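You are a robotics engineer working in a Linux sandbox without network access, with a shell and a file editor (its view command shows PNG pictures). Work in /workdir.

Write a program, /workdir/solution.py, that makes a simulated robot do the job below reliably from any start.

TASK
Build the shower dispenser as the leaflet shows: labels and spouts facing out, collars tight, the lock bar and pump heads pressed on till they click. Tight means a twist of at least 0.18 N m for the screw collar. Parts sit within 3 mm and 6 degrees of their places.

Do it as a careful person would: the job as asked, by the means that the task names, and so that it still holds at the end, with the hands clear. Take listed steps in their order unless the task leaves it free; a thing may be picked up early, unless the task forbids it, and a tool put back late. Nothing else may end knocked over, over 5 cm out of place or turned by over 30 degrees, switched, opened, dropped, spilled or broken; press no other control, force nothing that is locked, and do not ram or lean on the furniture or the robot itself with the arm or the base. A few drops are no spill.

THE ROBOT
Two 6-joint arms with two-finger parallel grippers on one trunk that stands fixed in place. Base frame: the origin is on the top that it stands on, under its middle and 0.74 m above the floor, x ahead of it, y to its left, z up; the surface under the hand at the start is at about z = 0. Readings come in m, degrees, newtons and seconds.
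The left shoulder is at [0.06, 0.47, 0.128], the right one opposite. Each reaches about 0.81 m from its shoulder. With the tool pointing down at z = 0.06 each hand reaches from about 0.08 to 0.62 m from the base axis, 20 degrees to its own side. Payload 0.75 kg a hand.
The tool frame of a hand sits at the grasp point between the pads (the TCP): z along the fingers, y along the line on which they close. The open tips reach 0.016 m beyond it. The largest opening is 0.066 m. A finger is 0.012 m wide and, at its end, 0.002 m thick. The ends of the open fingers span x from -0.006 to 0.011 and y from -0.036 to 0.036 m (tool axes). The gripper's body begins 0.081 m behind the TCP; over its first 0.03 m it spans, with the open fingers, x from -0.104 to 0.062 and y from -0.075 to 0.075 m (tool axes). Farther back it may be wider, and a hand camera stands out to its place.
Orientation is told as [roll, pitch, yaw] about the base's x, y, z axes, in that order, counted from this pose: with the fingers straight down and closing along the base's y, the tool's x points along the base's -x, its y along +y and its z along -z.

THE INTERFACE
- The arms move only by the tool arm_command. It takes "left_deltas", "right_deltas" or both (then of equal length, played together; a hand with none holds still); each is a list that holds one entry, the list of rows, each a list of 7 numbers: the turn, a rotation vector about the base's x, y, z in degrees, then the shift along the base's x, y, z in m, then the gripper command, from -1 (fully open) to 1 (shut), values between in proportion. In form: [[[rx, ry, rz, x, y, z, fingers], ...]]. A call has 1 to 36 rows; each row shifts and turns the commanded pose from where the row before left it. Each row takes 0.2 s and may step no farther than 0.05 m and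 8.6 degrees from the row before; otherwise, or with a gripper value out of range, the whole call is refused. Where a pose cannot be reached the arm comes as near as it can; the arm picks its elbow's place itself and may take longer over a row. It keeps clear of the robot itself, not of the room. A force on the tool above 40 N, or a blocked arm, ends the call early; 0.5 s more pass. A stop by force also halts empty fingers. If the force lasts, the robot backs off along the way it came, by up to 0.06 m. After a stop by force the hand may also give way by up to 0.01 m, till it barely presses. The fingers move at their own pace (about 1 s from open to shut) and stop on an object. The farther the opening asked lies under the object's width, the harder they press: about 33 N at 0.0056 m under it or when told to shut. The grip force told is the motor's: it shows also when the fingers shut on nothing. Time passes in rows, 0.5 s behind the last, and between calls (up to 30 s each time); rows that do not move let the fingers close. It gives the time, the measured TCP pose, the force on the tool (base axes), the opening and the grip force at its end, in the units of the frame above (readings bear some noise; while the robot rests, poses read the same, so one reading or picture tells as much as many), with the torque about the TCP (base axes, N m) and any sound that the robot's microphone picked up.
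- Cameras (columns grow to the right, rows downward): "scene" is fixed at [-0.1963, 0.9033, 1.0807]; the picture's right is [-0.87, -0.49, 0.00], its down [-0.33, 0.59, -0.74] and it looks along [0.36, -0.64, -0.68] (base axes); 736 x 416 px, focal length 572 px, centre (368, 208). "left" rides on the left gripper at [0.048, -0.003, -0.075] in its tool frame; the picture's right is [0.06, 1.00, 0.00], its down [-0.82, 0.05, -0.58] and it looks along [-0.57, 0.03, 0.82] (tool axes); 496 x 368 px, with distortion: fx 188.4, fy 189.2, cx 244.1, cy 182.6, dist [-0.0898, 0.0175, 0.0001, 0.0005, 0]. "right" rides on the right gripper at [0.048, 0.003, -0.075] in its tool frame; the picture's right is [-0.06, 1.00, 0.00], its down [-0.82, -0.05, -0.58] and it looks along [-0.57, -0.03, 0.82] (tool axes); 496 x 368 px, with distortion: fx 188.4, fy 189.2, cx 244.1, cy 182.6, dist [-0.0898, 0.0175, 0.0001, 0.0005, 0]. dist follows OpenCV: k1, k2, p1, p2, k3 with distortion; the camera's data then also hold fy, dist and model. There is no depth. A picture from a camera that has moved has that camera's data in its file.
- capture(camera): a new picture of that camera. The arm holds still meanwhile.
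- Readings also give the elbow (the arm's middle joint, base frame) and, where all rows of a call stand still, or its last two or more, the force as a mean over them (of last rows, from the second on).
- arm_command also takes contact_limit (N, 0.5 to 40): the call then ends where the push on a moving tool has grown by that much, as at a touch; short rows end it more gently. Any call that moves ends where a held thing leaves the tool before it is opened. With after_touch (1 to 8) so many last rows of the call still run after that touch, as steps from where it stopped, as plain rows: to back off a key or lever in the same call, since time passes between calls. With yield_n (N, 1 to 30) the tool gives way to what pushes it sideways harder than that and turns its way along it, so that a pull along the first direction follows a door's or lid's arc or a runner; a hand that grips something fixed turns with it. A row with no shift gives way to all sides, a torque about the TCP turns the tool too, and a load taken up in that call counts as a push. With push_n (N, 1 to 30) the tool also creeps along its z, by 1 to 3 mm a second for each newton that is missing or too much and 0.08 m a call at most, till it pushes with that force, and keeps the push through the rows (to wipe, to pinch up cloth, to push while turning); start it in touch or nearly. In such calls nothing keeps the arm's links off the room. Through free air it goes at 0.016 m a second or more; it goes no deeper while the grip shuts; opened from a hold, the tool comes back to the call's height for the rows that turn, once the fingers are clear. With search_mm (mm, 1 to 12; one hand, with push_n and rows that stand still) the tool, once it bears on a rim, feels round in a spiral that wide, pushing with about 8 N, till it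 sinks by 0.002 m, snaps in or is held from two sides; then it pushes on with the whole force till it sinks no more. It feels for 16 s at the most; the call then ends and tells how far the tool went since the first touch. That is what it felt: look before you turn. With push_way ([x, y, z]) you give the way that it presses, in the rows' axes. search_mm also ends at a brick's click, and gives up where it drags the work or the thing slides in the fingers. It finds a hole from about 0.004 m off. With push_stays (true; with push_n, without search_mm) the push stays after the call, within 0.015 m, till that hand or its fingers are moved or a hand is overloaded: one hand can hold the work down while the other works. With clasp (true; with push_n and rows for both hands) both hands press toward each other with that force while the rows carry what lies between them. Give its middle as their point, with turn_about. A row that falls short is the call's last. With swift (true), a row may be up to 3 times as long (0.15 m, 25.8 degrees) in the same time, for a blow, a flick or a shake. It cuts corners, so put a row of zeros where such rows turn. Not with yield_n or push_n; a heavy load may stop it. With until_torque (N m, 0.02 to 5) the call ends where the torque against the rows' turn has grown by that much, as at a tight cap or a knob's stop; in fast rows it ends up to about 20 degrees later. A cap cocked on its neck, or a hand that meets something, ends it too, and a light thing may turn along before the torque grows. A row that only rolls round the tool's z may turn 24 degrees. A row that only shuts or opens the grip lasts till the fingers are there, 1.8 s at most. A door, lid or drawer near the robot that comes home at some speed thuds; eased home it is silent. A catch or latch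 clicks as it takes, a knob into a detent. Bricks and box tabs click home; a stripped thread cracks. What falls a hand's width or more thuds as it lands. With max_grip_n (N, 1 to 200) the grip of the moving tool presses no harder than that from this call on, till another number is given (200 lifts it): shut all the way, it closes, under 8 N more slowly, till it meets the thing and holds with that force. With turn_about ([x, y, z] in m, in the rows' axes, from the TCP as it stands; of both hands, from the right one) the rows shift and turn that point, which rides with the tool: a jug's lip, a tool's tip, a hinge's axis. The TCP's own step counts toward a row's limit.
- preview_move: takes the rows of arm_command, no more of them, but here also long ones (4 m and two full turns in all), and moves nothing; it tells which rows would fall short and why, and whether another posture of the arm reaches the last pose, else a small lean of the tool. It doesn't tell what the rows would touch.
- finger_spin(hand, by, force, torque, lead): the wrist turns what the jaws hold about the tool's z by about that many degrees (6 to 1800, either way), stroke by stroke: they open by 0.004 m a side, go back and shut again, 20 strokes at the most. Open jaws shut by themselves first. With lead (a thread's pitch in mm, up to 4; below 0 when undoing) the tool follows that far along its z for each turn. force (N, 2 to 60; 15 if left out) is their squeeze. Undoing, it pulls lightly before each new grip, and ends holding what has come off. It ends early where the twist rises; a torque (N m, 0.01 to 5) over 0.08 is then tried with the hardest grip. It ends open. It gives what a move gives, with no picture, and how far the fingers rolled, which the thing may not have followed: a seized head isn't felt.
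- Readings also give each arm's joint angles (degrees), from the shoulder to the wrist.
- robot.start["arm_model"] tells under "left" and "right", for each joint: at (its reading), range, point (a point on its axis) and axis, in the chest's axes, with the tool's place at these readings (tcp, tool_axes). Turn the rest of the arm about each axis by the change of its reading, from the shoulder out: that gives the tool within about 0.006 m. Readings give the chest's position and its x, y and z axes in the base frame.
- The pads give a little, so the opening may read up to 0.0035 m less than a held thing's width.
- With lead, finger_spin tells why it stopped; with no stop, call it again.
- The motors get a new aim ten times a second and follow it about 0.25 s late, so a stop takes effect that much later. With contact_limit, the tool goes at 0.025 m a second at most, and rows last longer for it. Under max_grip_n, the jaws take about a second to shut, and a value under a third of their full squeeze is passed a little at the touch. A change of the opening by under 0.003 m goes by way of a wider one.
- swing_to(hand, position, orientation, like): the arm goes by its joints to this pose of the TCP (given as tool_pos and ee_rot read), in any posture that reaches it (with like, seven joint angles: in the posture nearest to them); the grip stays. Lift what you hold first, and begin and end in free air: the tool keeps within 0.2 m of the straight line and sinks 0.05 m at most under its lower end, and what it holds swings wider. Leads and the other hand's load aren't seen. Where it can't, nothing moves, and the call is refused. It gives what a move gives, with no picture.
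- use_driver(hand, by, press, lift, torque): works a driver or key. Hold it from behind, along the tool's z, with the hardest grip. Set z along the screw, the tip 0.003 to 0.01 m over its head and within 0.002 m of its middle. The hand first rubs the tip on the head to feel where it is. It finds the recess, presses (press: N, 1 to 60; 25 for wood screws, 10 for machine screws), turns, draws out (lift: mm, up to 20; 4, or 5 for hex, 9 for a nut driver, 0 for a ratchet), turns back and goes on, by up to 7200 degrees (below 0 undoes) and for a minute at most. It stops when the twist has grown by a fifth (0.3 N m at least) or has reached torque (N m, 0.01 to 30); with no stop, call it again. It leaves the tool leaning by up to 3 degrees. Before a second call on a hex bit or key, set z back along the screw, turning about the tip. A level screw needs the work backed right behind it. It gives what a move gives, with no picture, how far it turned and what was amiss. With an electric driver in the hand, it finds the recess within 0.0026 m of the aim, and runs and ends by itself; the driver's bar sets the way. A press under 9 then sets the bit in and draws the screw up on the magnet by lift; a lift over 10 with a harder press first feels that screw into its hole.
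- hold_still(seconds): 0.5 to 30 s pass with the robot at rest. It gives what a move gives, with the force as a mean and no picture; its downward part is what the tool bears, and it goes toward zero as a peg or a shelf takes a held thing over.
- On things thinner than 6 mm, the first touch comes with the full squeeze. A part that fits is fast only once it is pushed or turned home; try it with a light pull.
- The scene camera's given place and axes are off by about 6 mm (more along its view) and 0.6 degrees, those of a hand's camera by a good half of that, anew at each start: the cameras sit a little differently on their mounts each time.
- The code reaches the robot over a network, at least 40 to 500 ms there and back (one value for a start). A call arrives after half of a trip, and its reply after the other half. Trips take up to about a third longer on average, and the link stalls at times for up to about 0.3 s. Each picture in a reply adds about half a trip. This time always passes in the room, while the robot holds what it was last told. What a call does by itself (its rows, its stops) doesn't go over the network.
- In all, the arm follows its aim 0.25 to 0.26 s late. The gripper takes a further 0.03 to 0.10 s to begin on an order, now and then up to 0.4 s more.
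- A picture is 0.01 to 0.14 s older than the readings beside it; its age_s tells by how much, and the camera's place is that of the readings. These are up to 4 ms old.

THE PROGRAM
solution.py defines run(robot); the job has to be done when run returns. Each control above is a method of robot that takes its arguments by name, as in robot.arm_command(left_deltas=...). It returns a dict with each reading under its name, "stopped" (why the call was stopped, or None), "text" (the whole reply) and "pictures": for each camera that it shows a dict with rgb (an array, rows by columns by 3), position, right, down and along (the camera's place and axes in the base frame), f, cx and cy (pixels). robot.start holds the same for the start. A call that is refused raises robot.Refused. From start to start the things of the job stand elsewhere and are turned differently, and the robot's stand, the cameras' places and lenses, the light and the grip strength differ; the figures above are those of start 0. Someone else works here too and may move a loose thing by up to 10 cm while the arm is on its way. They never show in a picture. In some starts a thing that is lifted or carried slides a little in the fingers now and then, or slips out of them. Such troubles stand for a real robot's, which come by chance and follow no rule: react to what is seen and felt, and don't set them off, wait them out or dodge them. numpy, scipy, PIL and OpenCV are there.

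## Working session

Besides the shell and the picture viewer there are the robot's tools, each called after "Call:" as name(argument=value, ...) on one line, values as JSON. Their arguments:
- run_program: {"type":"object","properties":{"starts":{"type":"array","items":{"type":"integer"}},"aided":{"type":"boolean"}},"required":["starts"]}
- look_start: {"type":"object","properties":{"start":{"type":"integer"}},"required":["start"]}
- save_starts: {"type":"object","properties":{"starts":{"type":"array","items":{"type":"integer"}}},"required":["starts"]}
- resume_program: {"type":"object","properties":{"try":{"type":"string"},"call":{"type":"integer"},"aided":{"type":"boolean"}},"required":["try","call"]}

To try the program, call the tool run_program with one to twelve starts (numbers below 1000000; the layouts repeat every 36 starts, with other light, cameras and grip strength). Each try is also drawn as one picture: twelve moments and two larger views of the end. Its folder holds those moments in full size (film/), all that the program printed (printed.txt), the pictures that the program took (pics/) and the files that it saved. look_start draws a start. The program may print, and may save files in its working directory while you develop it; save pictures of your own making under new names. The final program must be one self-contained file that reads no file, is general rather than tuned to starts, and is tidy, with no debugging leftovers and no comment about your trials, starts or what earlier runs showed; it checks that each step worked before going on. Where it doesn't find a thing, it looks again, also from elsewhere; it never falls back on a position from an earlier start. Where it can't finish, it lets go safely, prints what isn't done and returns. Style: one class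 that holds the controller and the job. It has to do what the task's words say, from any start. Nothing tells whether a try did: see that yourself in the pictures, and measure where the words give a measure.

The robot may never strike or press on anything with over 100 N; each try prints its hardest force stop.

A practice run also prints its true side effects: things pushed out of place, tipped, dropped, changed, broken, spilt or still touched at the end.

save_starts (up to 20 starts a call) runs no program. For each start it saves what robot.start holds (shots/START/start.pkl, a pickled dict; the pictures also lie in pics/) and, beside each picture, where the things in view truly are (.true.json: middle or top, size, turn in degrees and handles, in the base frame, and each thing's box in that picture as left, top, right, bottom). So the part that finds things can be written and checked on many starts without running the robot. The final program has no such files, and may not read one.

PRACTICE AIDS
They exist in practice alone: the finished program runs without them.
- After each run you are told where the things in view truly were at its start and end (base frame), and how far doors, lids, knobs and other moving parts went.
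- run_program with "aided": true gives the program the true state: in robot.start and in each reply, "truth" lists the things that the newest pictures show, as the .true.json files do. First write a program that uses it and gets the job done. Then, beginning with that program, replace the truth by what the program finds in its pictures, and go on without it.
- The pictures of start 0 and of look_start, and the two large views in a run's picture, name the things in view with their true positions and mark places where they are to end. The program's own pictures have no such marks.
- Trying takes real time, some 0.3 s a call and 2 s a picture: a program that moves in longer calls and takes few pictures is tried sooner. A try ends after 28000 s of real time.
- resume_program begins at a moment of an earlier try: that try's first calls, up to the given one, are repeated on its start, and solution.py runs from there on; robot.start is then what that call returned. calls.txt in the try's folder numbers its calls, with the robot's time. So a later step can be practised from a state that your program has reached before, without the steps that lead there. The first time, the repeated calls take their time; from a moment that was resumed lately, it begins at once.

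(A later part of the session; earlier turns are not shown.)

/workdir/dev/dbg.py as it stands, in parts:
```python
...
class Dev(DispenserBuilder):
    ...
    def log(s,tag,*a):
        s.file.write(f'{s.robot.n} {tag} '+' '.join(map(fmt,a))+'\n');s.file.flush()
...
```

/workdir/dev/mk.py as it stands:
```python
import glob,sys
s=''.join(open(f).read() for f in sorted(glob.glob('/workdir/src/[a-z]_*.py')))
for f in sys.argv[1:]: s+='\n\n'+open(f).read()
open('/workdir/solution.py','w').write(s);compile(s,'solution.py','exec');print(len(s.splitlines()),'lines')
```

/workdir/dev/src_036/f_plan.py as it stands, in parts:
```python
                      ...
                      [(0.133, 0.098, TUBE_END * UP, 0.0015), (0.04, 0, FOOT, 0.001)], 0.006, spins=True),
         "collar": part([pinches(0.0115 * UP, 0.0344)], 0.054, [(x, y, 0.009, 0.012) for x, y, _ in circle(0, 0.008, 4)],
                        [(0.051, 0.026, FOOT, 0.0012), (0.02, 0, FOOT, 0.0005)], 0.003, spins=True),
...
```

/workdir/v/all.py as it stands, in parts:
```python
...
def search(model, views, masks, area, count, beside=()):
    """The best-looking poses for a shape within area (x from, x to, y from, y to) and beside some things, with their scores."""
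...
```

View /workdir/v/a.png

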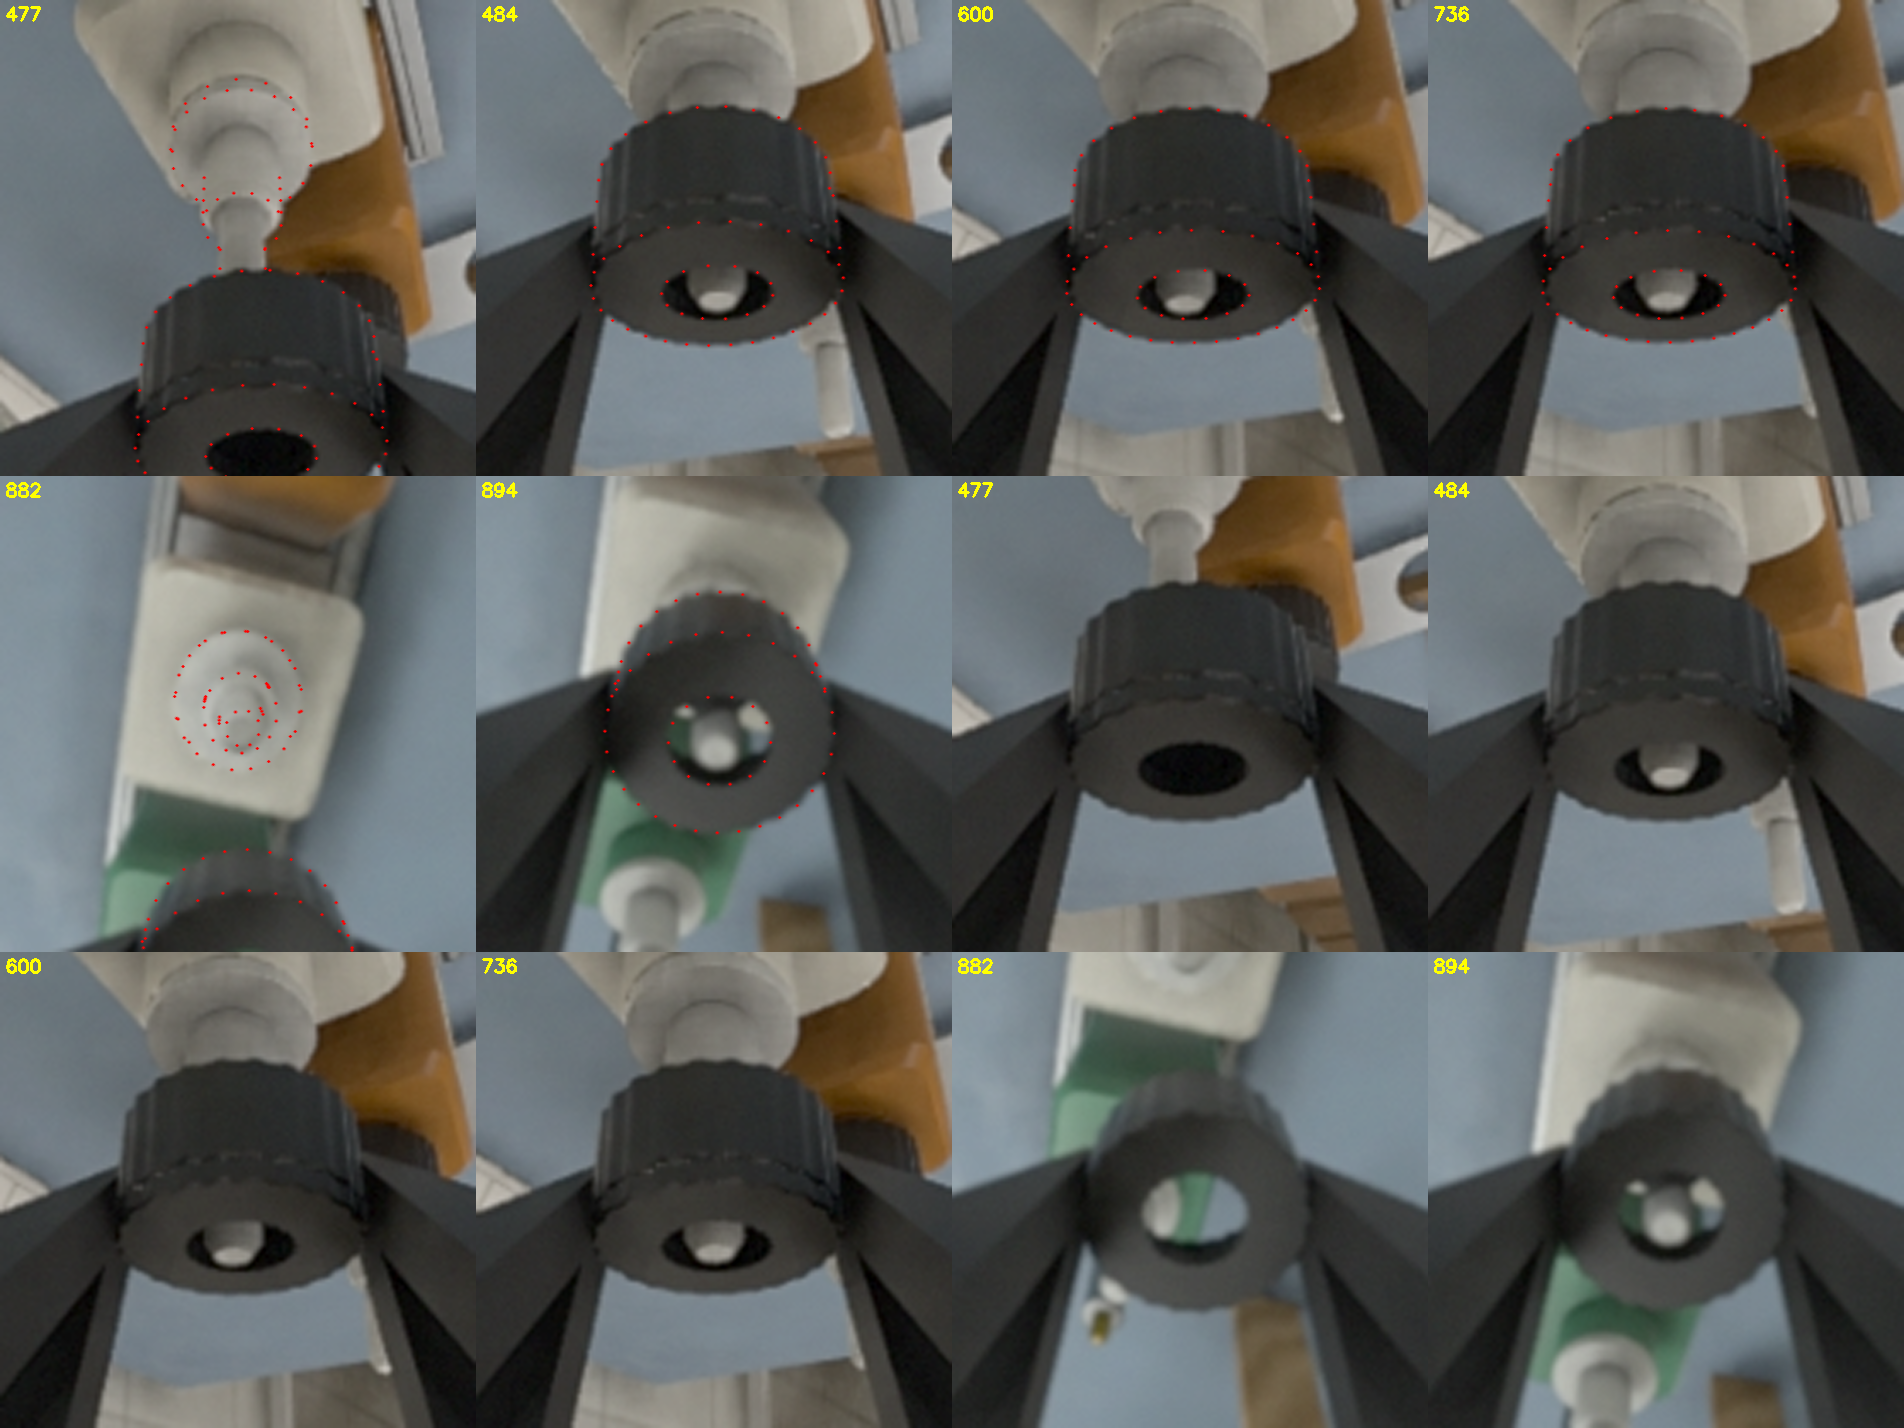

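```bash
cd /workdir/dev; grep -n "feel" -A8 dbg.py | head -40; cat > fs.py <<'E'
import glob,re,sys
rows=[]
for f in sorted(glob.glob('/workdir/runs/0[23]*/log.txt')):
    L=open(f).read().split('\n');pend=[]
    for l in L:
        if re.search(r'feel %s'%sys.argv[1],l): pend.append(l)
        m=re.search(r'MOVE %s (\w+) \S+ l(\S+) y(\S+) z\S+ l(\S+) y(\S+)'%sys.argv[1],l)
        if m: last=m.groups()
        if re.search(r'feel %s'%sys.argv[1],l): rows.append((f.split('/')[3],last,l))
for r in sorted(rows,key=lambda r:float(r[1][1])):
    if r[0]>='028': print(r[0],r[1][0],'lean',r[1][1],re.sub(r'\s+',' ',r[2]))
E
python3 fs.py collar | cut -c1-120
```

```text
57:    def feel_in(s,arm,target,points,play):
58:        n=s.robot.n;m=s.miss(arm,target,points);r=super().feel_in(arm,target,points,play);s.log('feel',arm.held.kind,r,s.robot.n-n,m,(np.reshape(carry(s.tool(arm),points)-carry(target,points),(-1,3)).mean(0)@turn(2,yaw_of(s.tool(arm))))*1e3);return r
59-    def shut_fingers(s,arm,*a):
60-        super().shut_fingers(arm,*a);s.log('shut',arm.opening,str(s.reading[arm.hand+'_grip_force']))
61-    def plan_move(s,t,goal,seat):
62-        m=super().plan_move(t,goal,seat);s.log('MOVE',t.kind,m.arm.hand,'%.1f'%m.cost,gs(m.take),gs(m.leave),'' if m.goal is goal else 'RELAY %s'%(m.goal[:3,3]*1e3),'t',round(s.reading['clock']));return m
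63-    def add(s,t,seat=None):
64-        super().add(t,seat);s.log('add',t.kind,t.pose[:3,3]*1e3,round(yaw_of(t.pose)/DEG),round(lean_of(t.pose)/DEG),'m%.2f/%d'%(getattr(t,'match',1),getattr(t,'seen',0)),s.truth(t))
65-    def look_at(s,*a,**k):
66-        s.log('look_at',sys._getframe(1).f_code.co_name);return super().look_at(*a,**k)Traceback (most recent call last):
  File "/workdir/dev/fs.py", line 9, in <module>
    if re.search(r'feel %s'%sys.argv[1],l): rows.append((f.split('/')[3],last,l))
                                                                         ^^^^
NameError: name 'last' is not defined. Did you mean: 'list'?
```

```bash
cd /workdir/dev; sed -i "s/^rows=\[\]/rows=[];last=('?','0')/" fs.py; python3 fs.py collar | cut -c1-120
```

```text
031_start30 right lean -30 501 feel collar True 16 (2.0 6.0) [ 1.2 -2.1 -0. ]
031_start33 right lean -30 664 feel collar True 108 (0.6 5.1) [ 1.2 2.3 -2.3]
033_start33 right lean -30 684 feel collar False 114 (1.3 5.3) [ 1.3 -4.1 10.3]
033_start33 right lean -30 791 feel collar True 89 (1.1 5.5) [-3. 1.7 -0.5]
037_start77 right lean -30 342 feel collar True 0 (0.1 -1.4) [ 0.1 -0.1 -1.4]
037_start83 right lean -30 474 feel collar True 24 (0.9 5.4) [ 0.3 0.9 -0.3]
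028_start18 right lean -20 360 feel collar True 8 (1.7 7.7) [ 2.3 0.5 -1.3]
028_start18 right lean -20 456 feel collar True 0 (0.9 -1.0) [-0.1 -0.9 -1. ]
030_start20 right lean -20 483 feel collar True 15 (1.5 4.9) [-0.5 0.4 -1.2]
030_start21 right lean -20 606 feel collar True 0 (0.5 -0.7) [ 0.3 0.4 -0.7]
030_start23 right lean -20 442 feel collar True 0 (0.4 -1.8) [-0.4 -0.2 -1.8]
031_start21 right lean -20 707 feel collar True 22 (1.4 4.6) [-0.1 -0.6 -1.3]
031_start32 left lean -20 389 feel collar True 48 (1.0 6.7) [-0.9 0.1 -1.4]
031_start35 right lean -20 372 feel collar True 0 (0.6 -1.0) [ 0.1 0.5 -1. ]
032_start21 right lean -20 570 feel collar True 0 (0.1 -0.6) [ 0.1 0.1 -0.6]
032_start23 right lean -20 457 feel collar True 0 (0.4 -0.8) [-0.4 0. -0.8]
032_start30 right lean -20 600 feel collar True 0 (0.1 -0.1) [-0. -0.1 -0.1]
032_start35 right lean -20 342 feel collar True 0 (0.7 -0.7) [-0.5 -0.4 -0.7]
033_start32 left lean -20 331 feel collar True 0 (0.9 -0.3) [ 0.2 0.9 -0.3]
033_start59 right lean -20 416 feel collar True 0 (0.4 -2.0) [-0.3 -0.3 -2. ]
033_start65 right lean -20 741 feel collar False 113 (3.0 9.7) [3. 0.7 9.4]
033_start65 right lean -20 796 feel collar True 31 (0.6 7.6) [-2.1 0.8 -1.2]
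037_start85 right lean -20 569 feel collar True 0 (0.6 -1.0) [-0. 0.6 -1. ]
028_start10 left lean -10 333 feel collar True 0 (0.6 -0.5) [-0.4 -0.5 -0.5]
028_start15 right lean -10 640 feel collar True 0 (0.8 -0.7) [-0.7 -0.2 -0.7]
028_start19 right lean -10 387 feel collar True 38 (0.9 5.1) [ 0.8 0.9 -0.4]
031_start33 left lean -10 461 feel collar True 15 (1.5 4.2) [-0.7 -2.2 -1.5]
031_start34 right lean -10 443 feel collar True 0 (1.2 -1.1) [ 0.5 1.1 -1.1]
032_start21 right lean -10 460 feel collar True 8 (0.2 5.3) [ 0.6 -0.4 -0.2]
032_start34 right lean -10 579 feel collar False 117 (2.5 5.3) [ 3. -0.4 10.1]
032_start34 right lean -10 598 feel collar True 0 (0.7 -0.2) [-0.6 -0.4 -0.2]
033_start33 left lean -10 481 feel collar True 0 (0.3 -1.3) [-0.3 -0.2 -1.3]
033_start43 left lean -10 355 feel collar True 16 (0.3 5.0) [-0.5 -0.9 -0.2]
033_start51 right lean -10 579 feel collar True 0 (0.2 -0.5) [-0.2 -0. -0.5]
037_start81 right lean -10 446 feel collar True 8 (0.8 5.3) [ 0.5 0.2 -0.4]
037_start85 right lean -10 357 feel collar True 0 (0.3 -0.1) [ 0.1 -0.2 -0.1]
037_start88 right lean -10 446 feel collar True 0 (0.3 -1.4) [ 0.2 -0.3 -1.4]
028_start10 right lean -0 507 feel collar True 0 (1.0 -0.3) [-0.6 -0.7 -0.3]
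028_start15 right lean -0 404 feel collar True 8 (0.6 4.6) [ 0.9 -1. -0.8]
028_start15 right lean -0 522 feel collar True 0 (0.8 -1.1) [-0.7 -0.5 -1.1]
028_start18 right lean -0 539 feel collar True 6 (1.1 4.1) [-1. -0.2 -1.1]
028_start19 right lean -0 484 feel collar True 9 (1.4 8.3) [-0.6 0.1 -0.5]
028_start19 right lean -0 574 feel collar True 10 (1.1 9.1) [-0.6 -0. -0. ]
028_start20 left lean -0 348 feel collar True 0 (0.6 -0.8) [-0.2 -0.6 -0.8]
028_start20 right lean -0 622 feel collar True 32 (1.2 8.6) [ 0.2 0.5 -0.5]
028_start23 right lean -0 348 feel collar True 9 (1.4 5.5) [-0.5 -0.2 0.3]
028_start23 right lean -0 440 feel collar True 0 (0.6 -0.7) [-0.6 -0.1 -0.7]
028_start29 left lean -0 462 feel collar True 0 (1.4 -1.2) [-1.4 -0.1 -1.2]
028_start29 left lean -0 543 feel collar True 0 (0.2 -1.3) [-0.2 0.1 -1.3]
030_start20 left lean -0 369 feel collar True 0 (0.7 -1.1) [ 0. -0.7 -1.1]
030_start20 right lean -0 598 feel collar True 25 (0.8 5.9) [ 0.3 1.6 -0. ]
030_start21 left lean -0 350 feel collar True 0 (1.3 -0.4) [-1.3 -0.1 -0.4]
030_start23 right lean -0 360 feel collar True 0 (1.1 -0.5) [-1.1 -0.1 -0.5]
030_start23 right lean -0 525 feel collar True 0 (0.2 0.6) [-0.1 -0.2 0.6]
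030_start24 left lean -0 409 feel collar True 0 (0.3 -0.9) [-0.2 0.2 -0.9]
030_start25 left lean -0 344 feel collar True 0 (0.6 -0.5) [-0.5 0.2 -0.5]
030_start25 right lean -0 639 feel collar True 0 (1.0 -0.8) [-0.4 -0.9 -0.8]
030_start26 left lean -0 472 feel collar True 85 (2.2 8.5) [-4.4 -1.1 -0.7]
030_start26 left lean -0 595 feel collar True 0 (0.3 -1.9) [ 0.2 0.2 -1.9]
030_start27 right lean -0 346 feel collar True 0 (1.6 -0.7) [ 1.6 -0.2 -0.7]
030_start27 right lean -0 429 feel collar True 0 (0.4 -1.4) [ 0.2 -0.3 -1.4]
030_start27 right lean -0 519 feel collar True 0 (0.2 -0.7) [-0.2 0. -0.7]
030_start28 right lean -0 716 feel collar True 0 (0.2 0.1) [ 0.1 -0.1 0.1]
031_start21 left lean -0 445 feel collar True 0 (0.5 -1.1) [-0.5 0.2 -1.1]
031_start30 left lean -0 402 feel collar True 8 (1.8 5.2) [-0.9 -0. -0.5]
031_start33 left lean -0 359 feel collar True 10 (2.0 8.0) [-1. 0.6 -1.2]
031_start34 right lean -0 586 feel collar True 46 (1.0 5.5) [-1.6 0.4 -0.2]
031_start35 right lean -0 561 feel collar True 0 (0.2 -0.9) [-0. -0.2 -0.9]
032_start21 left lean -0 360 feel collar True 0 (0.4 -0.2) [-0.4 0.2 -0.2]
032_start23 right lean -0 355 feel collar True 10 (1.1 9.1) [-1.1 -0.7 -0.3]
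032_start23 right lean -0 561 feel collar True 22 (0.8 6.0) [-0.4 1.2 0.5]
032_start30 left lean -0 410 feel collar True 16 (1.9 8.6) [-3.9 0.1 1.7]
032_start31 left lean -0 356 feel collar True 0 (1.5 -1.7) [-1. 1.1 -1.7]
032_start31 right lean -0 478 feel collar True 28 (1.5 5.0) [ 2.2 0.6 -1.1]
032_start31 right lean -0 566 feel collar True 0 (0.7 -1.2) [-0.3 0.7 -1.2]
032_start32 left lean -0 350 feel collar True 0 (0.3 -1.0) [-0.3 -0.1 -1. ]
032_start34 right lean -0 693 feel collar True 0 (0.3 -0.6) [ 0.1 0.3 -0.6]
032_start35 right lean -0 661 feel collar True 0 (0.6 -1.6) [-0.6 0. -1.6]
033_start31 left lean -0 362 feel collar True 0 (0.9 -1.0) [ 0.8 0.5 -1. ]
033_start31 right lean -0 574 feel collar True 0 (0.5 -1.2) [ 0.5 -0.1 -1.2]
033_start33 left lean -0 394 feel collar True 52 (2.5 8.1) [-4.5 2.4 -0.3]
033_start43 right lean -0 494 feel collar True 39 (0.8 7.4) [-0.6 -1.5 -0.4]
033_start43 right lean -0 571 feel collar True 0 (0.4 -0.8) [ 0.2 0.3 -0.8]
033_start51 right lean -0 382 feel collar True 0 (1.1 -0.6) [ 1.1 -0. -0.6]
033_start51 right lean -0 491 feel collar True 7 (1.3 3.5) [-0.2 0.4 -1.2]
033_start59 right lean -0 336 feel collar True 0 (0.7 -0.4) [-0.6 0.4 -0.4]
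033_start59 right lean -0 498 feel collar True 0 (1.2 -0.3) [-1.2 0.1 -0.3]
033_start65 left lean -0 417 feel collar True 0 (0.8 -0.3) [-0.1 -0.8 -0.3]
033_start65 left lean -0 524 feel collar True 0 (1.5 -0.5) [ 1.3 0.8 -0.5]
037_start77 right lean -0 441 feel collar True 15 (1.6 7.8) [-0.8 0.7 -0.6]
037_start77 right lean -0 522 feel collar True 8 (0.8 4.4) [-0.2 0.8 -0.6]
037_start81 right lean -0 355 feel collar True 10 (0.0 5.9) [ 1.4 -1.1 -0.2]
037_start81 right lean -0 546 feel collar True 15 (1.1 7.6) [-0.4 -0.4 -0.6]
037_start83 right lean -0 571 feel collar True 10 (1.3 8.8) [-1.9 0.3 -0.2]
037_start85 right lean -0 454 feel collar True 0 (0.2 -0.2) [ 0.2 0. -0.2]
037_start86 right lean -0 437 feel collar True 0 (0.8 -1.9) [-0.8 0.2 -1.9]
037_start86 right lean -0 523 feel collar True 0 (0.9 -0.8) [-0.9 -0.1 -0.8]
037_start88 right lean -0 533 feel collar True 0 (1.3 -0.4) [-0.9 0.9 -0.4]
037_start94 left lean -0 410 feel collar True 0 (1.3 -1.2) [-1.2 -0.3 -1.2]
037_start94 left lean -0 935 feel collar True 32 (2.1 7.7) [-1.6 -0.2 -1.5]
028_start10 right lean 10 421 feel collar True 0 (1.4 -1.1) [-1.4 -0.2 -1.1]
028_start20 right lean 10 485 feel collar True 53 (0.7 7.8) [ 1.5 -0.2 -1.3]
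030_start28 right lean 10 621 feel collar True 136 (1.3 11.7) [ 2.1 -0.4 0.7]
031_start32 left lean 10 505 feel collar True 0 (0.8 -1.5) [ 0.6 -0.5 -1.5]
031_start32 right lean 10 597 feel collar True 0 (0.2 -1.8) [-0.2 0.1 -1.8]
031_start35 right lean 10 474 feel collar True 0 (0.2 -1.4) [-0.2 -0.1 -1.4]
032_start32 left lean 10 445 feel collar True 0 (0.6 -1.6) [-0.3 0.5 -1.6]
032_start32 right lean 10 536 feel collar True 0 (1.3 -1.0) [ 0.9 -1. -1. ]
032_start35 right lean 10 545 feel collar False 100 (0.5 4.2) [-1. -2.9 8.2]
032_start35 right lean 10 564 feel collar True 0 (1.2 -0.3) [-1.2 0.2 -0.3]
033_start31 right lean 10 479 feel collar True 9 (0.6 4.2) [ 1.1 -0.2 -1.5]
033_start32 left lean 10 418 feel collar True 0 (0.4 -0.9) [ 0.4 0.2 -0.9]
033_start32 right lean 10 516 feel collar True 5 (1.6 4.2) [-0.4 -0.7 -1.6]
037_start83 left lean 10 357 feel collar True 0 (0.6 -0.9) [-0.5 0.3 -0.9]
037_start86 right lean 10 334 feel collar True 0 (0.2 -0.7) [-0.1 -0.2 -0.7]
028_start12 left lean 20 511 feel collar False 92 (4.2 5.8) [-5.3 -1.5 9. ]
028_start12 left lean 20 585 feel collar True 52 (2.1 5.1) [ 0.2 -0.1 -0.9]
028_start12 right lean 20 992 feel collar False 159 (0.7 8.2) [ 0.5 -0.6 9.5]
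028_start12 right lean 20 1118 feel collar False 107 (1.3 8.8) [-3.3 -1.3 10. ]
028_start12 right lean 20 1192 feel collar True 57 (1.0 6.0) [ 0.2 -0.5 -0.5]
028_start29 right lean 20 766 feel collar False 115 (1.3 9.2) [-2.1 -2.3 10.7]
028_start29 right lean 20 847 feel collar True 63 (1.3 9.1) [ 1.8 -1. 0.3]
030_start21 right lean 20 486 feel collar True 55 (1.6 8.2) [ 1.3 1.4 -0.7]
030_start24 right lean 20 790 feel collar True 120 (1.1 7.9) [ 0.8 -0. -1.1]
030_start26 right lean 20 747 feel collar True 65 (2.5 8.8) [ 0.4 0.1 -0.6]
030_start28 right lean 20 389 feel collar True 66 (0.6 12.3) [1.8 0.7 1.4]
031_start21 right lean 20 584 feel collar True 56 (1.2 8.6) [ 1.5 1. -1. ]
031_start30 right lean 20 623 feel collar True 24 (1.3 7.2) [-1.4 0.5 1.2]
031_start34 right lean 20 355 feel collar True 21 (1.1 6.2) [-0.4 1.1 -0.2]
032_start34 right lean 20 346 feel collar True 18 (0.3 8.9) [ 1.9 0.8 -0.3]
037_start84 left lean 20 376 feel collar True 0 (1.1 -0.1) [-1. 0.4 -0.1]
037_start84 right lean 20 705 feel collar True 17 (2.1 8.8) [-3. -1.3 0.2]
037_start88 right lean 20 342 feel collar True 9 (0.2 8.6) [ 0.8 -0.1 -0.5]
037_start94 right lean 20 1023 feel collar True 0 (0.3 -0.1) [-0.1 0.3 -0.1]
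028_start12 right lean 30 741 feel collar True 68 (0.7 11.2) [ 1.2 -0.8 -0. ]
030_start24 right lean 30 555 feel collar True 72 (1.2 11.0) [-0.8 0.1 0.2]
030_start25 right lean 30 545 feel collar True 66 (2.0 9.3) [-0.1 -0.9 -0.2]
037_start84 right lean 30 588 feel collar True 127 (0.7 10.8) [ 0.7 -1.1 1.9]
037_start94 right lean 30 588 feel collar False 96 (2.1 11.5) [-3.8 -3.5 11.3]
037_start94 right lean 30 725 feel collar False 118 (1.2 11.7) [-2.7 -2.6 11.9]
037_start94 right lean 30 846 feel collar False 102 (1.2 11.5) [-0.8 -2.9 11.4]
032_start30 right lean 50 503 feel collar True 0 (2.0 0.1) [ 1.3 -1.5 0.1]
```

```bash
cd /workdir/dev; for k in head pump bar; do echo == $k; python3 fs.py $k | awk '{n[$4]++; s[$4]+=$9; if($8=="False")f[$4]++} END{for(k in n) print "lean",k,"n",n[k],"mean calls",s[k]/n[k],"false",f[k]+0}' | sort -k2 -n; done; python3 fs.py head | awk '$9>25' | cut -c1-120; sed -n 110,209p ../src/f_plan.py
```

```text
== head
lean -30 n 3 mean calls 0 false 0
lean -20 n 12 mean calls 0 false 0
lean -10 n 21 mean calls 5.38095 false 0
lean -0 n 47 mean calls 0.170213 false 0
lean 10 n 9 mean calls 0 false 0
lean 20 n 6 mean calls 1.83333 false 0
lean 30 n 5 mean calls 7.8 false 0
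== pump
lean -0 n 13 mean calls 0 false 0
lean 10 n 40 mean calls 0 false 0
lean 20 n 33 mean calls 0 false 0
lean 30 n 26 mean calls 0 false 0
lean 40 n 29 mean calls 0 false 0
== bar
lean -30 n 14 mean calls 32.8571 false 3
lean -20 n 6 mean calls 2.66667 false 0
lean -10 n 7 mean calls 2.42857 false 0
lean -0 n 12 mean calls 0 false 0
lean 10 n 4 mean calls 0 false 0
030_start20 left lean -10 834 feel head True 69 (1.4 15.2) [0.7 0.3 7.1]
028_start18 left lean 30 742 feel head True 39 (1.6 12.0) [-1.6 0.2 -0.3]
    return np.minimum(gaps.reshape(len(joints), len(balls) + len(links)).min(1), own_gap)


def column_costs(arm, tools, opening, rise, things):
    """How awkward it is to come straight down from rise to each tool pose; infinite where it can't be."""
    heights = np.r_[0, 0.012, np.linspace(0.026, rise, int(rise / 0.025) + 1)]
    joints = motor_joints(arm, frame(tools[:, None, :3, 3] + heights[:, None] * UP, tools[:, None, :3, :3]))
    margin = joint_margin(joints).min(1)
    usable = (margin > 3 * DEG) & (np.ptp(joints, axis=1).max(1) < 70 * DEG)
    costs = np.full(len(tools), np.inf)
    if usable.any():
        gaps = clearance(arm, joints[usable].reshape(-1, 6), hand_balls(opening), things).reshape(usable.sum(), -1)
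        room = gaps[:, 1:].min(1)
        costs[usable] = np.where((gaps[:, 0] > -0.0012) & (room > 0.0015), 3 * ramp(room, 0.007, 0.0015), np.inf)
        body_room = clearance(arm, joints[usable, :3].reshape(-1, 6), BODY_BALLS, things).reshape(-1, 3).min(1)
        costs[usable] += 4 * ramp(np.minimum(body_room, clearance(arm, joints[usable, 0], hand_balls(opening), FEET)), 0.014, 0)
    lean = np.arccos(np.clip(-tools[:, 2, 2], -1, 1))
    return costs + (lean / (30 * DEG)) ** 2 + ramp(margin, 15 * DEG, 3 * DEG) + 0.2 * (joints[:, 0, 5] / np.pi) ** 2


def pair_grasps(handling, taking, leaving):
    """The cheapest cost of taking a part and leaving it, and the grasp at each end."""
    taking, leaving = taking.reshape(-1, handling.sides), leaving.reshape(-1, handling.sides)
    total = taking.min(1) + leaving.min(1)
    best, grasps = total.argmin(), handling.grasps.reshape(taking.shape)
    return total[best], grasps[best, taking[best].argmin()], grasps[best, leaving[best].argmin()]


def plan_path(arm, goal, balls, things, high, random):
    """The corners of a free path through joint space, or None. high: it keeps above the bottles where it can."""
    ends = np.array([arm.joints, goal])
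    poses = true_tool(arm, ends)
    end_room = clearance(arm, ends, balls, things)

    def free(joints, room):
        away = np.linalg.norm(true_tool(arm, joints)[:, None, :3, 3] - poses[:, :3, 3], axis=2)
        away += 0.03 * np.abs(joints[:, None] - ends).max(2)
        return clearance(arm, joints, balls, things) >= np.minimum((end_room - 0.003 + 5.5 * room * away).min(1), room)

    for count, room, longest, inward, lean in ROADMAPS:
        share = np.clip(random.uniform(-0.6, 1.6, (4 * count, 1)), 0, 1)
        middle = true_tool(arm, ends[0] + share * (ends[1] - ends[0]))
        shifts = random.normal(0, 0.06, (4 * count, 3)) * (1, 1, 0) + random.uniform(0, 0.3, (4 * count, 1)) * UP
        shifts += inward * random.uniform(0, 1, (4 * count, 1)) ** 1.5 * (SHOULDER[arm.hand] - middle[:, :3, 3]) * (1, 1, 0)
        lifts = [raised(pose, height) for pose in poses for height in (0.02, 0.05, 0.09, 0.13, 0.17, 0.21)]
        nodes = motor_joints(arm, np.concatenate([lifts, shifted(middle, shifts)]))
        nodes[len(lifts)::6] = random.normal(ends[random.integers(2, size=len(nodes))], 9 * DEG)[len(lifts)::6]
        nodes[len(lifts)::2, 4] -= random.uniform(0, lean, len(nodes))[len(lifts)::2]
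        nodes = nodes[joint_margin(nodes) > 3 * DEG]
        nodes = np.vstack([ends, nodes[free(nodes, room)][:count]])
        tools = true_tool(arm, nodes)
        low = high * ramp((carry(tools, balls[:, :3])[..., 2] - balls[:, 3]).min(1), 0.17, 0.12)
        offsets = tools[:, None, :3, 3] - tools[:, :3, 3]
        costs = (np.linalg.norm(offsets, axis=2) + 0.05 * np.linalg.norm(nodes[:, None] - nodes, axis=2) + 0.04
                 + 3 * np.maximum(low[:, None], low) * np.linalg.norm(offsets[..., :2], axis=2))
        costs[np.linalg.norm(offsets, axis=2) > longest], passed = 0, set()
        for _ in range(300):
            before, route = dijkstra(costs, indices=1, return_predecessors=True)[1], [0]
            while before[route[-1]] >= 0:
                route.append(before[route[-1]])
            if len(route) == 1:
                break
            for a, b in zip(route, route[1:]):
                if (a, b) not in passed and not free(spaced(arm.hand, nodes[[a, b]], 0.008, 3 * DEG), room).all():
                    costs[a, b] = costs[b, a] = 0
                    break
                passed.add((a, b))
            else:
                return nodes[route]
    return None


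def choose_look(arm, lens, points, normals, things, balls, distance, random):
    """Joint angles from which the camera shows most of some points well, and how well (0 to 1).

    lens is any picture of that camera; normals, where not zero, tell which way each point faces.
    """
    count = 3000
    aim = points[random.integers(len(points), size=count)]
    yaw, lean = random.uniform(-np.pi, np.pi, count), random.uniform(-15, 45, count) * DEG
    tools = tool_at(np.zeros((count, 3)), yaw, lean)
    cameras = tools @ arm.mount
    sight = unit(np.c_[random.uniform(-0.3, 0.3, count), random.uniform(-0.6, -0.1, count), np.ones(count)])
    eyes = aim - (cameras[:, :3, :3] @ sight[..., None])[..., 0] * distance * random.uniform(0.8, 1.7, (count, 1))
    tools[:, :3, 3] = eyes - cameras[:, :3, 3]
    joints = motor_joints(arm, tools)
    usable = np.flatnonzero((joint_margin(joints) > 6 * DEG) & (tools[:, 2, 3] > 0.2))[:250]
    if len(usable):
        usable = usable[clearance(arm, joints[usable], balls, things) > 0.025]
    blockers, best = gather(things), (None, 0)
    for k in usable:
        pixels = project(lens, carry(lens.pose @ inverse(tools[k] @ arm.mount), points))
        rays = eyes[k] - points
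        span = np.linalg.norm(rays, axis=1)
        worth = (1 - read_map(lens.mask, pixels)) * np.minimum(distance / span, 1)
        worth *= np.where(normals.any(1), ramp((rays * normals).sum(1) / span, 0.15, 0.55), 1)
        penalty = 1 - 0.03 * np.abs(joints[k] - arm.joints).max()
        if worth.mean() * penalty > best[1]:
            best = max(best, (joints[k], (worth * ~hidden_by(blockers, eyes[k], points)).mean() * penalty), key=lambda pair: pair[1])
    return best
```

```bash
cd /workdir/dev; python3 fs.py bar | head -22 | cut -c1-120; grep -h "MOVE bar" ../runs/037_*/log.txt
```

```text
030_start21 left lean -30 708 feel bar True 0 (1.0 0.8) [ 0.2 -0.2 0.8]
030_start21 left lean -30 740 feel bar True 17 (0.9 9.7) [-1.6 0. 1.2]
030_start21 left lean -30 758 feel bar True 0 (0.9 1.5) [-0.2 0.1 1.5]
030_start21 left lean -30 918 feel bar False 116 (1.8 13.1) [ 2.6 -1.4 11.9]
030_start21 left lean -30 1045 feel bar False 113 (2.4 13.1) [ 1.1 -0.8 11.9]
030_start21 left lean -30 1193 feel bar False 131 (1.6 13.6) [-0.4 0.3 13.6]
030_start21 left lean -30 1238 feel bar True 0 (1.4 2.4) [-1.1 0.6 2.4]
030_start21 left lean -30 1274 feel bar True 16 (0.8 10.4) [-1.4 0.5 4.4]
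030_start21 left lean -30 1325 feel bar True 33 (1.2 21.8) [-2. 0.3 5. ]
030_start21 left lean -30 1384 feel bar True 18 (1.9 21.6) [-0.4 0.1 6.2]
030_start27 left lean -30 638 feel bar True 0 (1.2 -0.8) [-1. -0.3 -0.8]
037_start77 right lean -30 628 feel bar True 0 (2.6 -0.5) [ 2.1 0.5 -0.5]
037_start81 left lean -30 631 feel bar True 0 (0.5 -0.6) [-0.3 -0.2 -0.6]
037_start85 left lean -30 702 feel bar True 16 (0.7 8.2) [-0.4 0. -0.6]
030_start23 right lean -20 629 feel bar True 0 (1.2 -0.4) [-1. -0.4 -0.4]
030_start25 left lean -20 756 feel bar True 16 (1.0 8.8) [-1. -0.1 -0.9]
032_start23 right lean -20 668 feel bar True 0 (0.4 0.1) [-0.2 -0.2 0.1]
033_start43 left lean -20 707 feel bar True 0 (1.2 -0.7) [-1. 0.4 -0.7]
033_start59 right lean -20 610 feel bar True 0 (0.5 -0.7) [-0.5 -0. -0.7]
037_start86 left lean -20 605 feel bar True 0 (1.1 -0.5) [-1.1 -0.1 -0.5]
030_start28 left lean -10 798 feel bar True 0 (1.4 -0.4) [-1.3 -0.5 -0.4]
032_start34 left lean -10 812 feel bar True 0 (1.4 -0.3) [-0.7 -0.3 -0.3]
568 MOVE bar left 8.1 l-0 y270 z8.5 l-0 y90 z8.5 RELAY [205.8 154.3  13.5] t 1076
594 MOVE bar right 5.0 l-30 y270 z-2.0 l-30 y270 z-2.0  t 1127
595 MOVE bar left 4.5 l-30 y90 z1.0 l-30 y90 z1.0  t 931
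624 MOVE bar left 3.0 l-10 y90 z1.0 l-10 y90 z1.0  t 1219
764 MOVE bar left 4.2 l-0 y270 z8.5 l-0 y90 z8.5 RELAY [257.5 406.2  14.1] t 1276
790 MOVE bar left 1.2 l-0 y270 z-2.0 l-0 y270 z-2.0  t 1317
630 MOVE bar left 6.8 l-0 y270 z8.5 l-0 y90 z8.5 RELAY [228.8 205.3  12.9] t 1225
661 MOVE bar left 3.7 l-30 y270 z-2.0 l-30 y90 z-2.0  t 1284
571 MOVE bar left 2.2 l-20 y270 z-2.0 l-20 y90 z-2.0  t 943
603 MOVE bar left 1.5 l-10 y270 z-2.0 l-10 y90 z-2.0  t 1050
1092 MOVE bar left 4.6 l-0 y90 z8.5 l-0 y90 z8.5 RELAY [253.1 407.1  13.7] t 1635
1119 MOVE bar left 1.1 l-0 y90 z-2.0 l-0 y270 z-2.0  t 1688
```

```bash
cd /workdir/dev; python3 - <<'E'
from ed import *
import inspect,ed
print(inspect.getsource(ed))
E
sed -i 's|"collar": part(\[pinches(0.0115 \* UP, 0.0344)\], 0.054, \[(x, y, 0.009, 0.012) for x, y, _ in circle(0, 0.008, 4)\],|"collar": part([pinches(0.0115 * UP, 0.0344, risk=(LEANS / (16 * DEG)) ** 2)], 0.054,\n                        [(x, y, 0.009, 0.012) for x, y, _ in circle(0, 0.008, 4)],|' ../src/f_plan.py; grep -n -A3 '"collar": part' ../src/f_plan.py; cd ..; python3 dev/mk.py; wc -l solution.py; python3 -c "import solution"; rm -rf dev/src_038; cp -r src dev/src_038; du -sh runs; df -h . | tail -1
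```

```text
def rep(f,a,b,n=1):
    p='/workdir/src/'+f;s=open(p).read();assert s.count(a)>=1 and (n==0 or s.count(a)==n),(f,a,s.count(a));open(p,'w').write(s.replace(a,b))
def cut(f,a,z,b):
    "replace from a up to (not including) z"
    p='/workdir/src/'+f;s=open(p).read();i=s.index(a);j=s.index(z,i+1) if z else len(s);open(p,'w').write(s[:i]+b+s[j:])

61:         "collar": part([pinches(0.0115 * UP, 0.0344, risk=(LEANS / (16 * DEG)) ** 2)], 0.054,
62-                        [(x, y, 0.009, 0.012) for x, y, _ in circle(0, 0.008, 4)],
63-                        [(0.051, 0.026, FOOT, 0.0012), (0.02, 0, FOOT, 0.0005)], 0.003, spins=True),
64-         "bar": part([pinches(height * UP, 0.054, (90, 270), risk) for height, risk in ((-0.002, 0), (0.001, 1.5), (0.0085, 12))]
1942 lines
1942 solution.py
8.3G	runs
/dev/vda        252G   10G   72G  13% /
```

```bash
cd /workdir; grep -n -A2 '"collar": part' solution.py; grep -c "def log" solution.py; wc -l solution.py; ls runs | tail -3; tail -5 solution.py
```

```text
994:         "collar": part([pinches(0.0115 * UP, 0.0344, risk=(LEANS / (16 * DEG)) ** 2)], 0.054,
995-                        [(x, y, 0.009, 0.012) for x, y, _ in circle(0, 0.008, 4)],
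996-                        [(0.051, 0.026, FOOT, 0.0012), (0.02, 0, FOOT, 0.0005)], 0.003, spins=True),
1
1942 solution.py
037_start86
037_start88
037_start94
                self.travel_alone(arm, PARKED[arm.hand])


def run(robot):
    DispenserBuilder(robot).build()
```

```bash
cd /workdir; grep -n "def log\|open(\|pickle\|truth" solution.py
```

```text
503:def log_colours(image):
```

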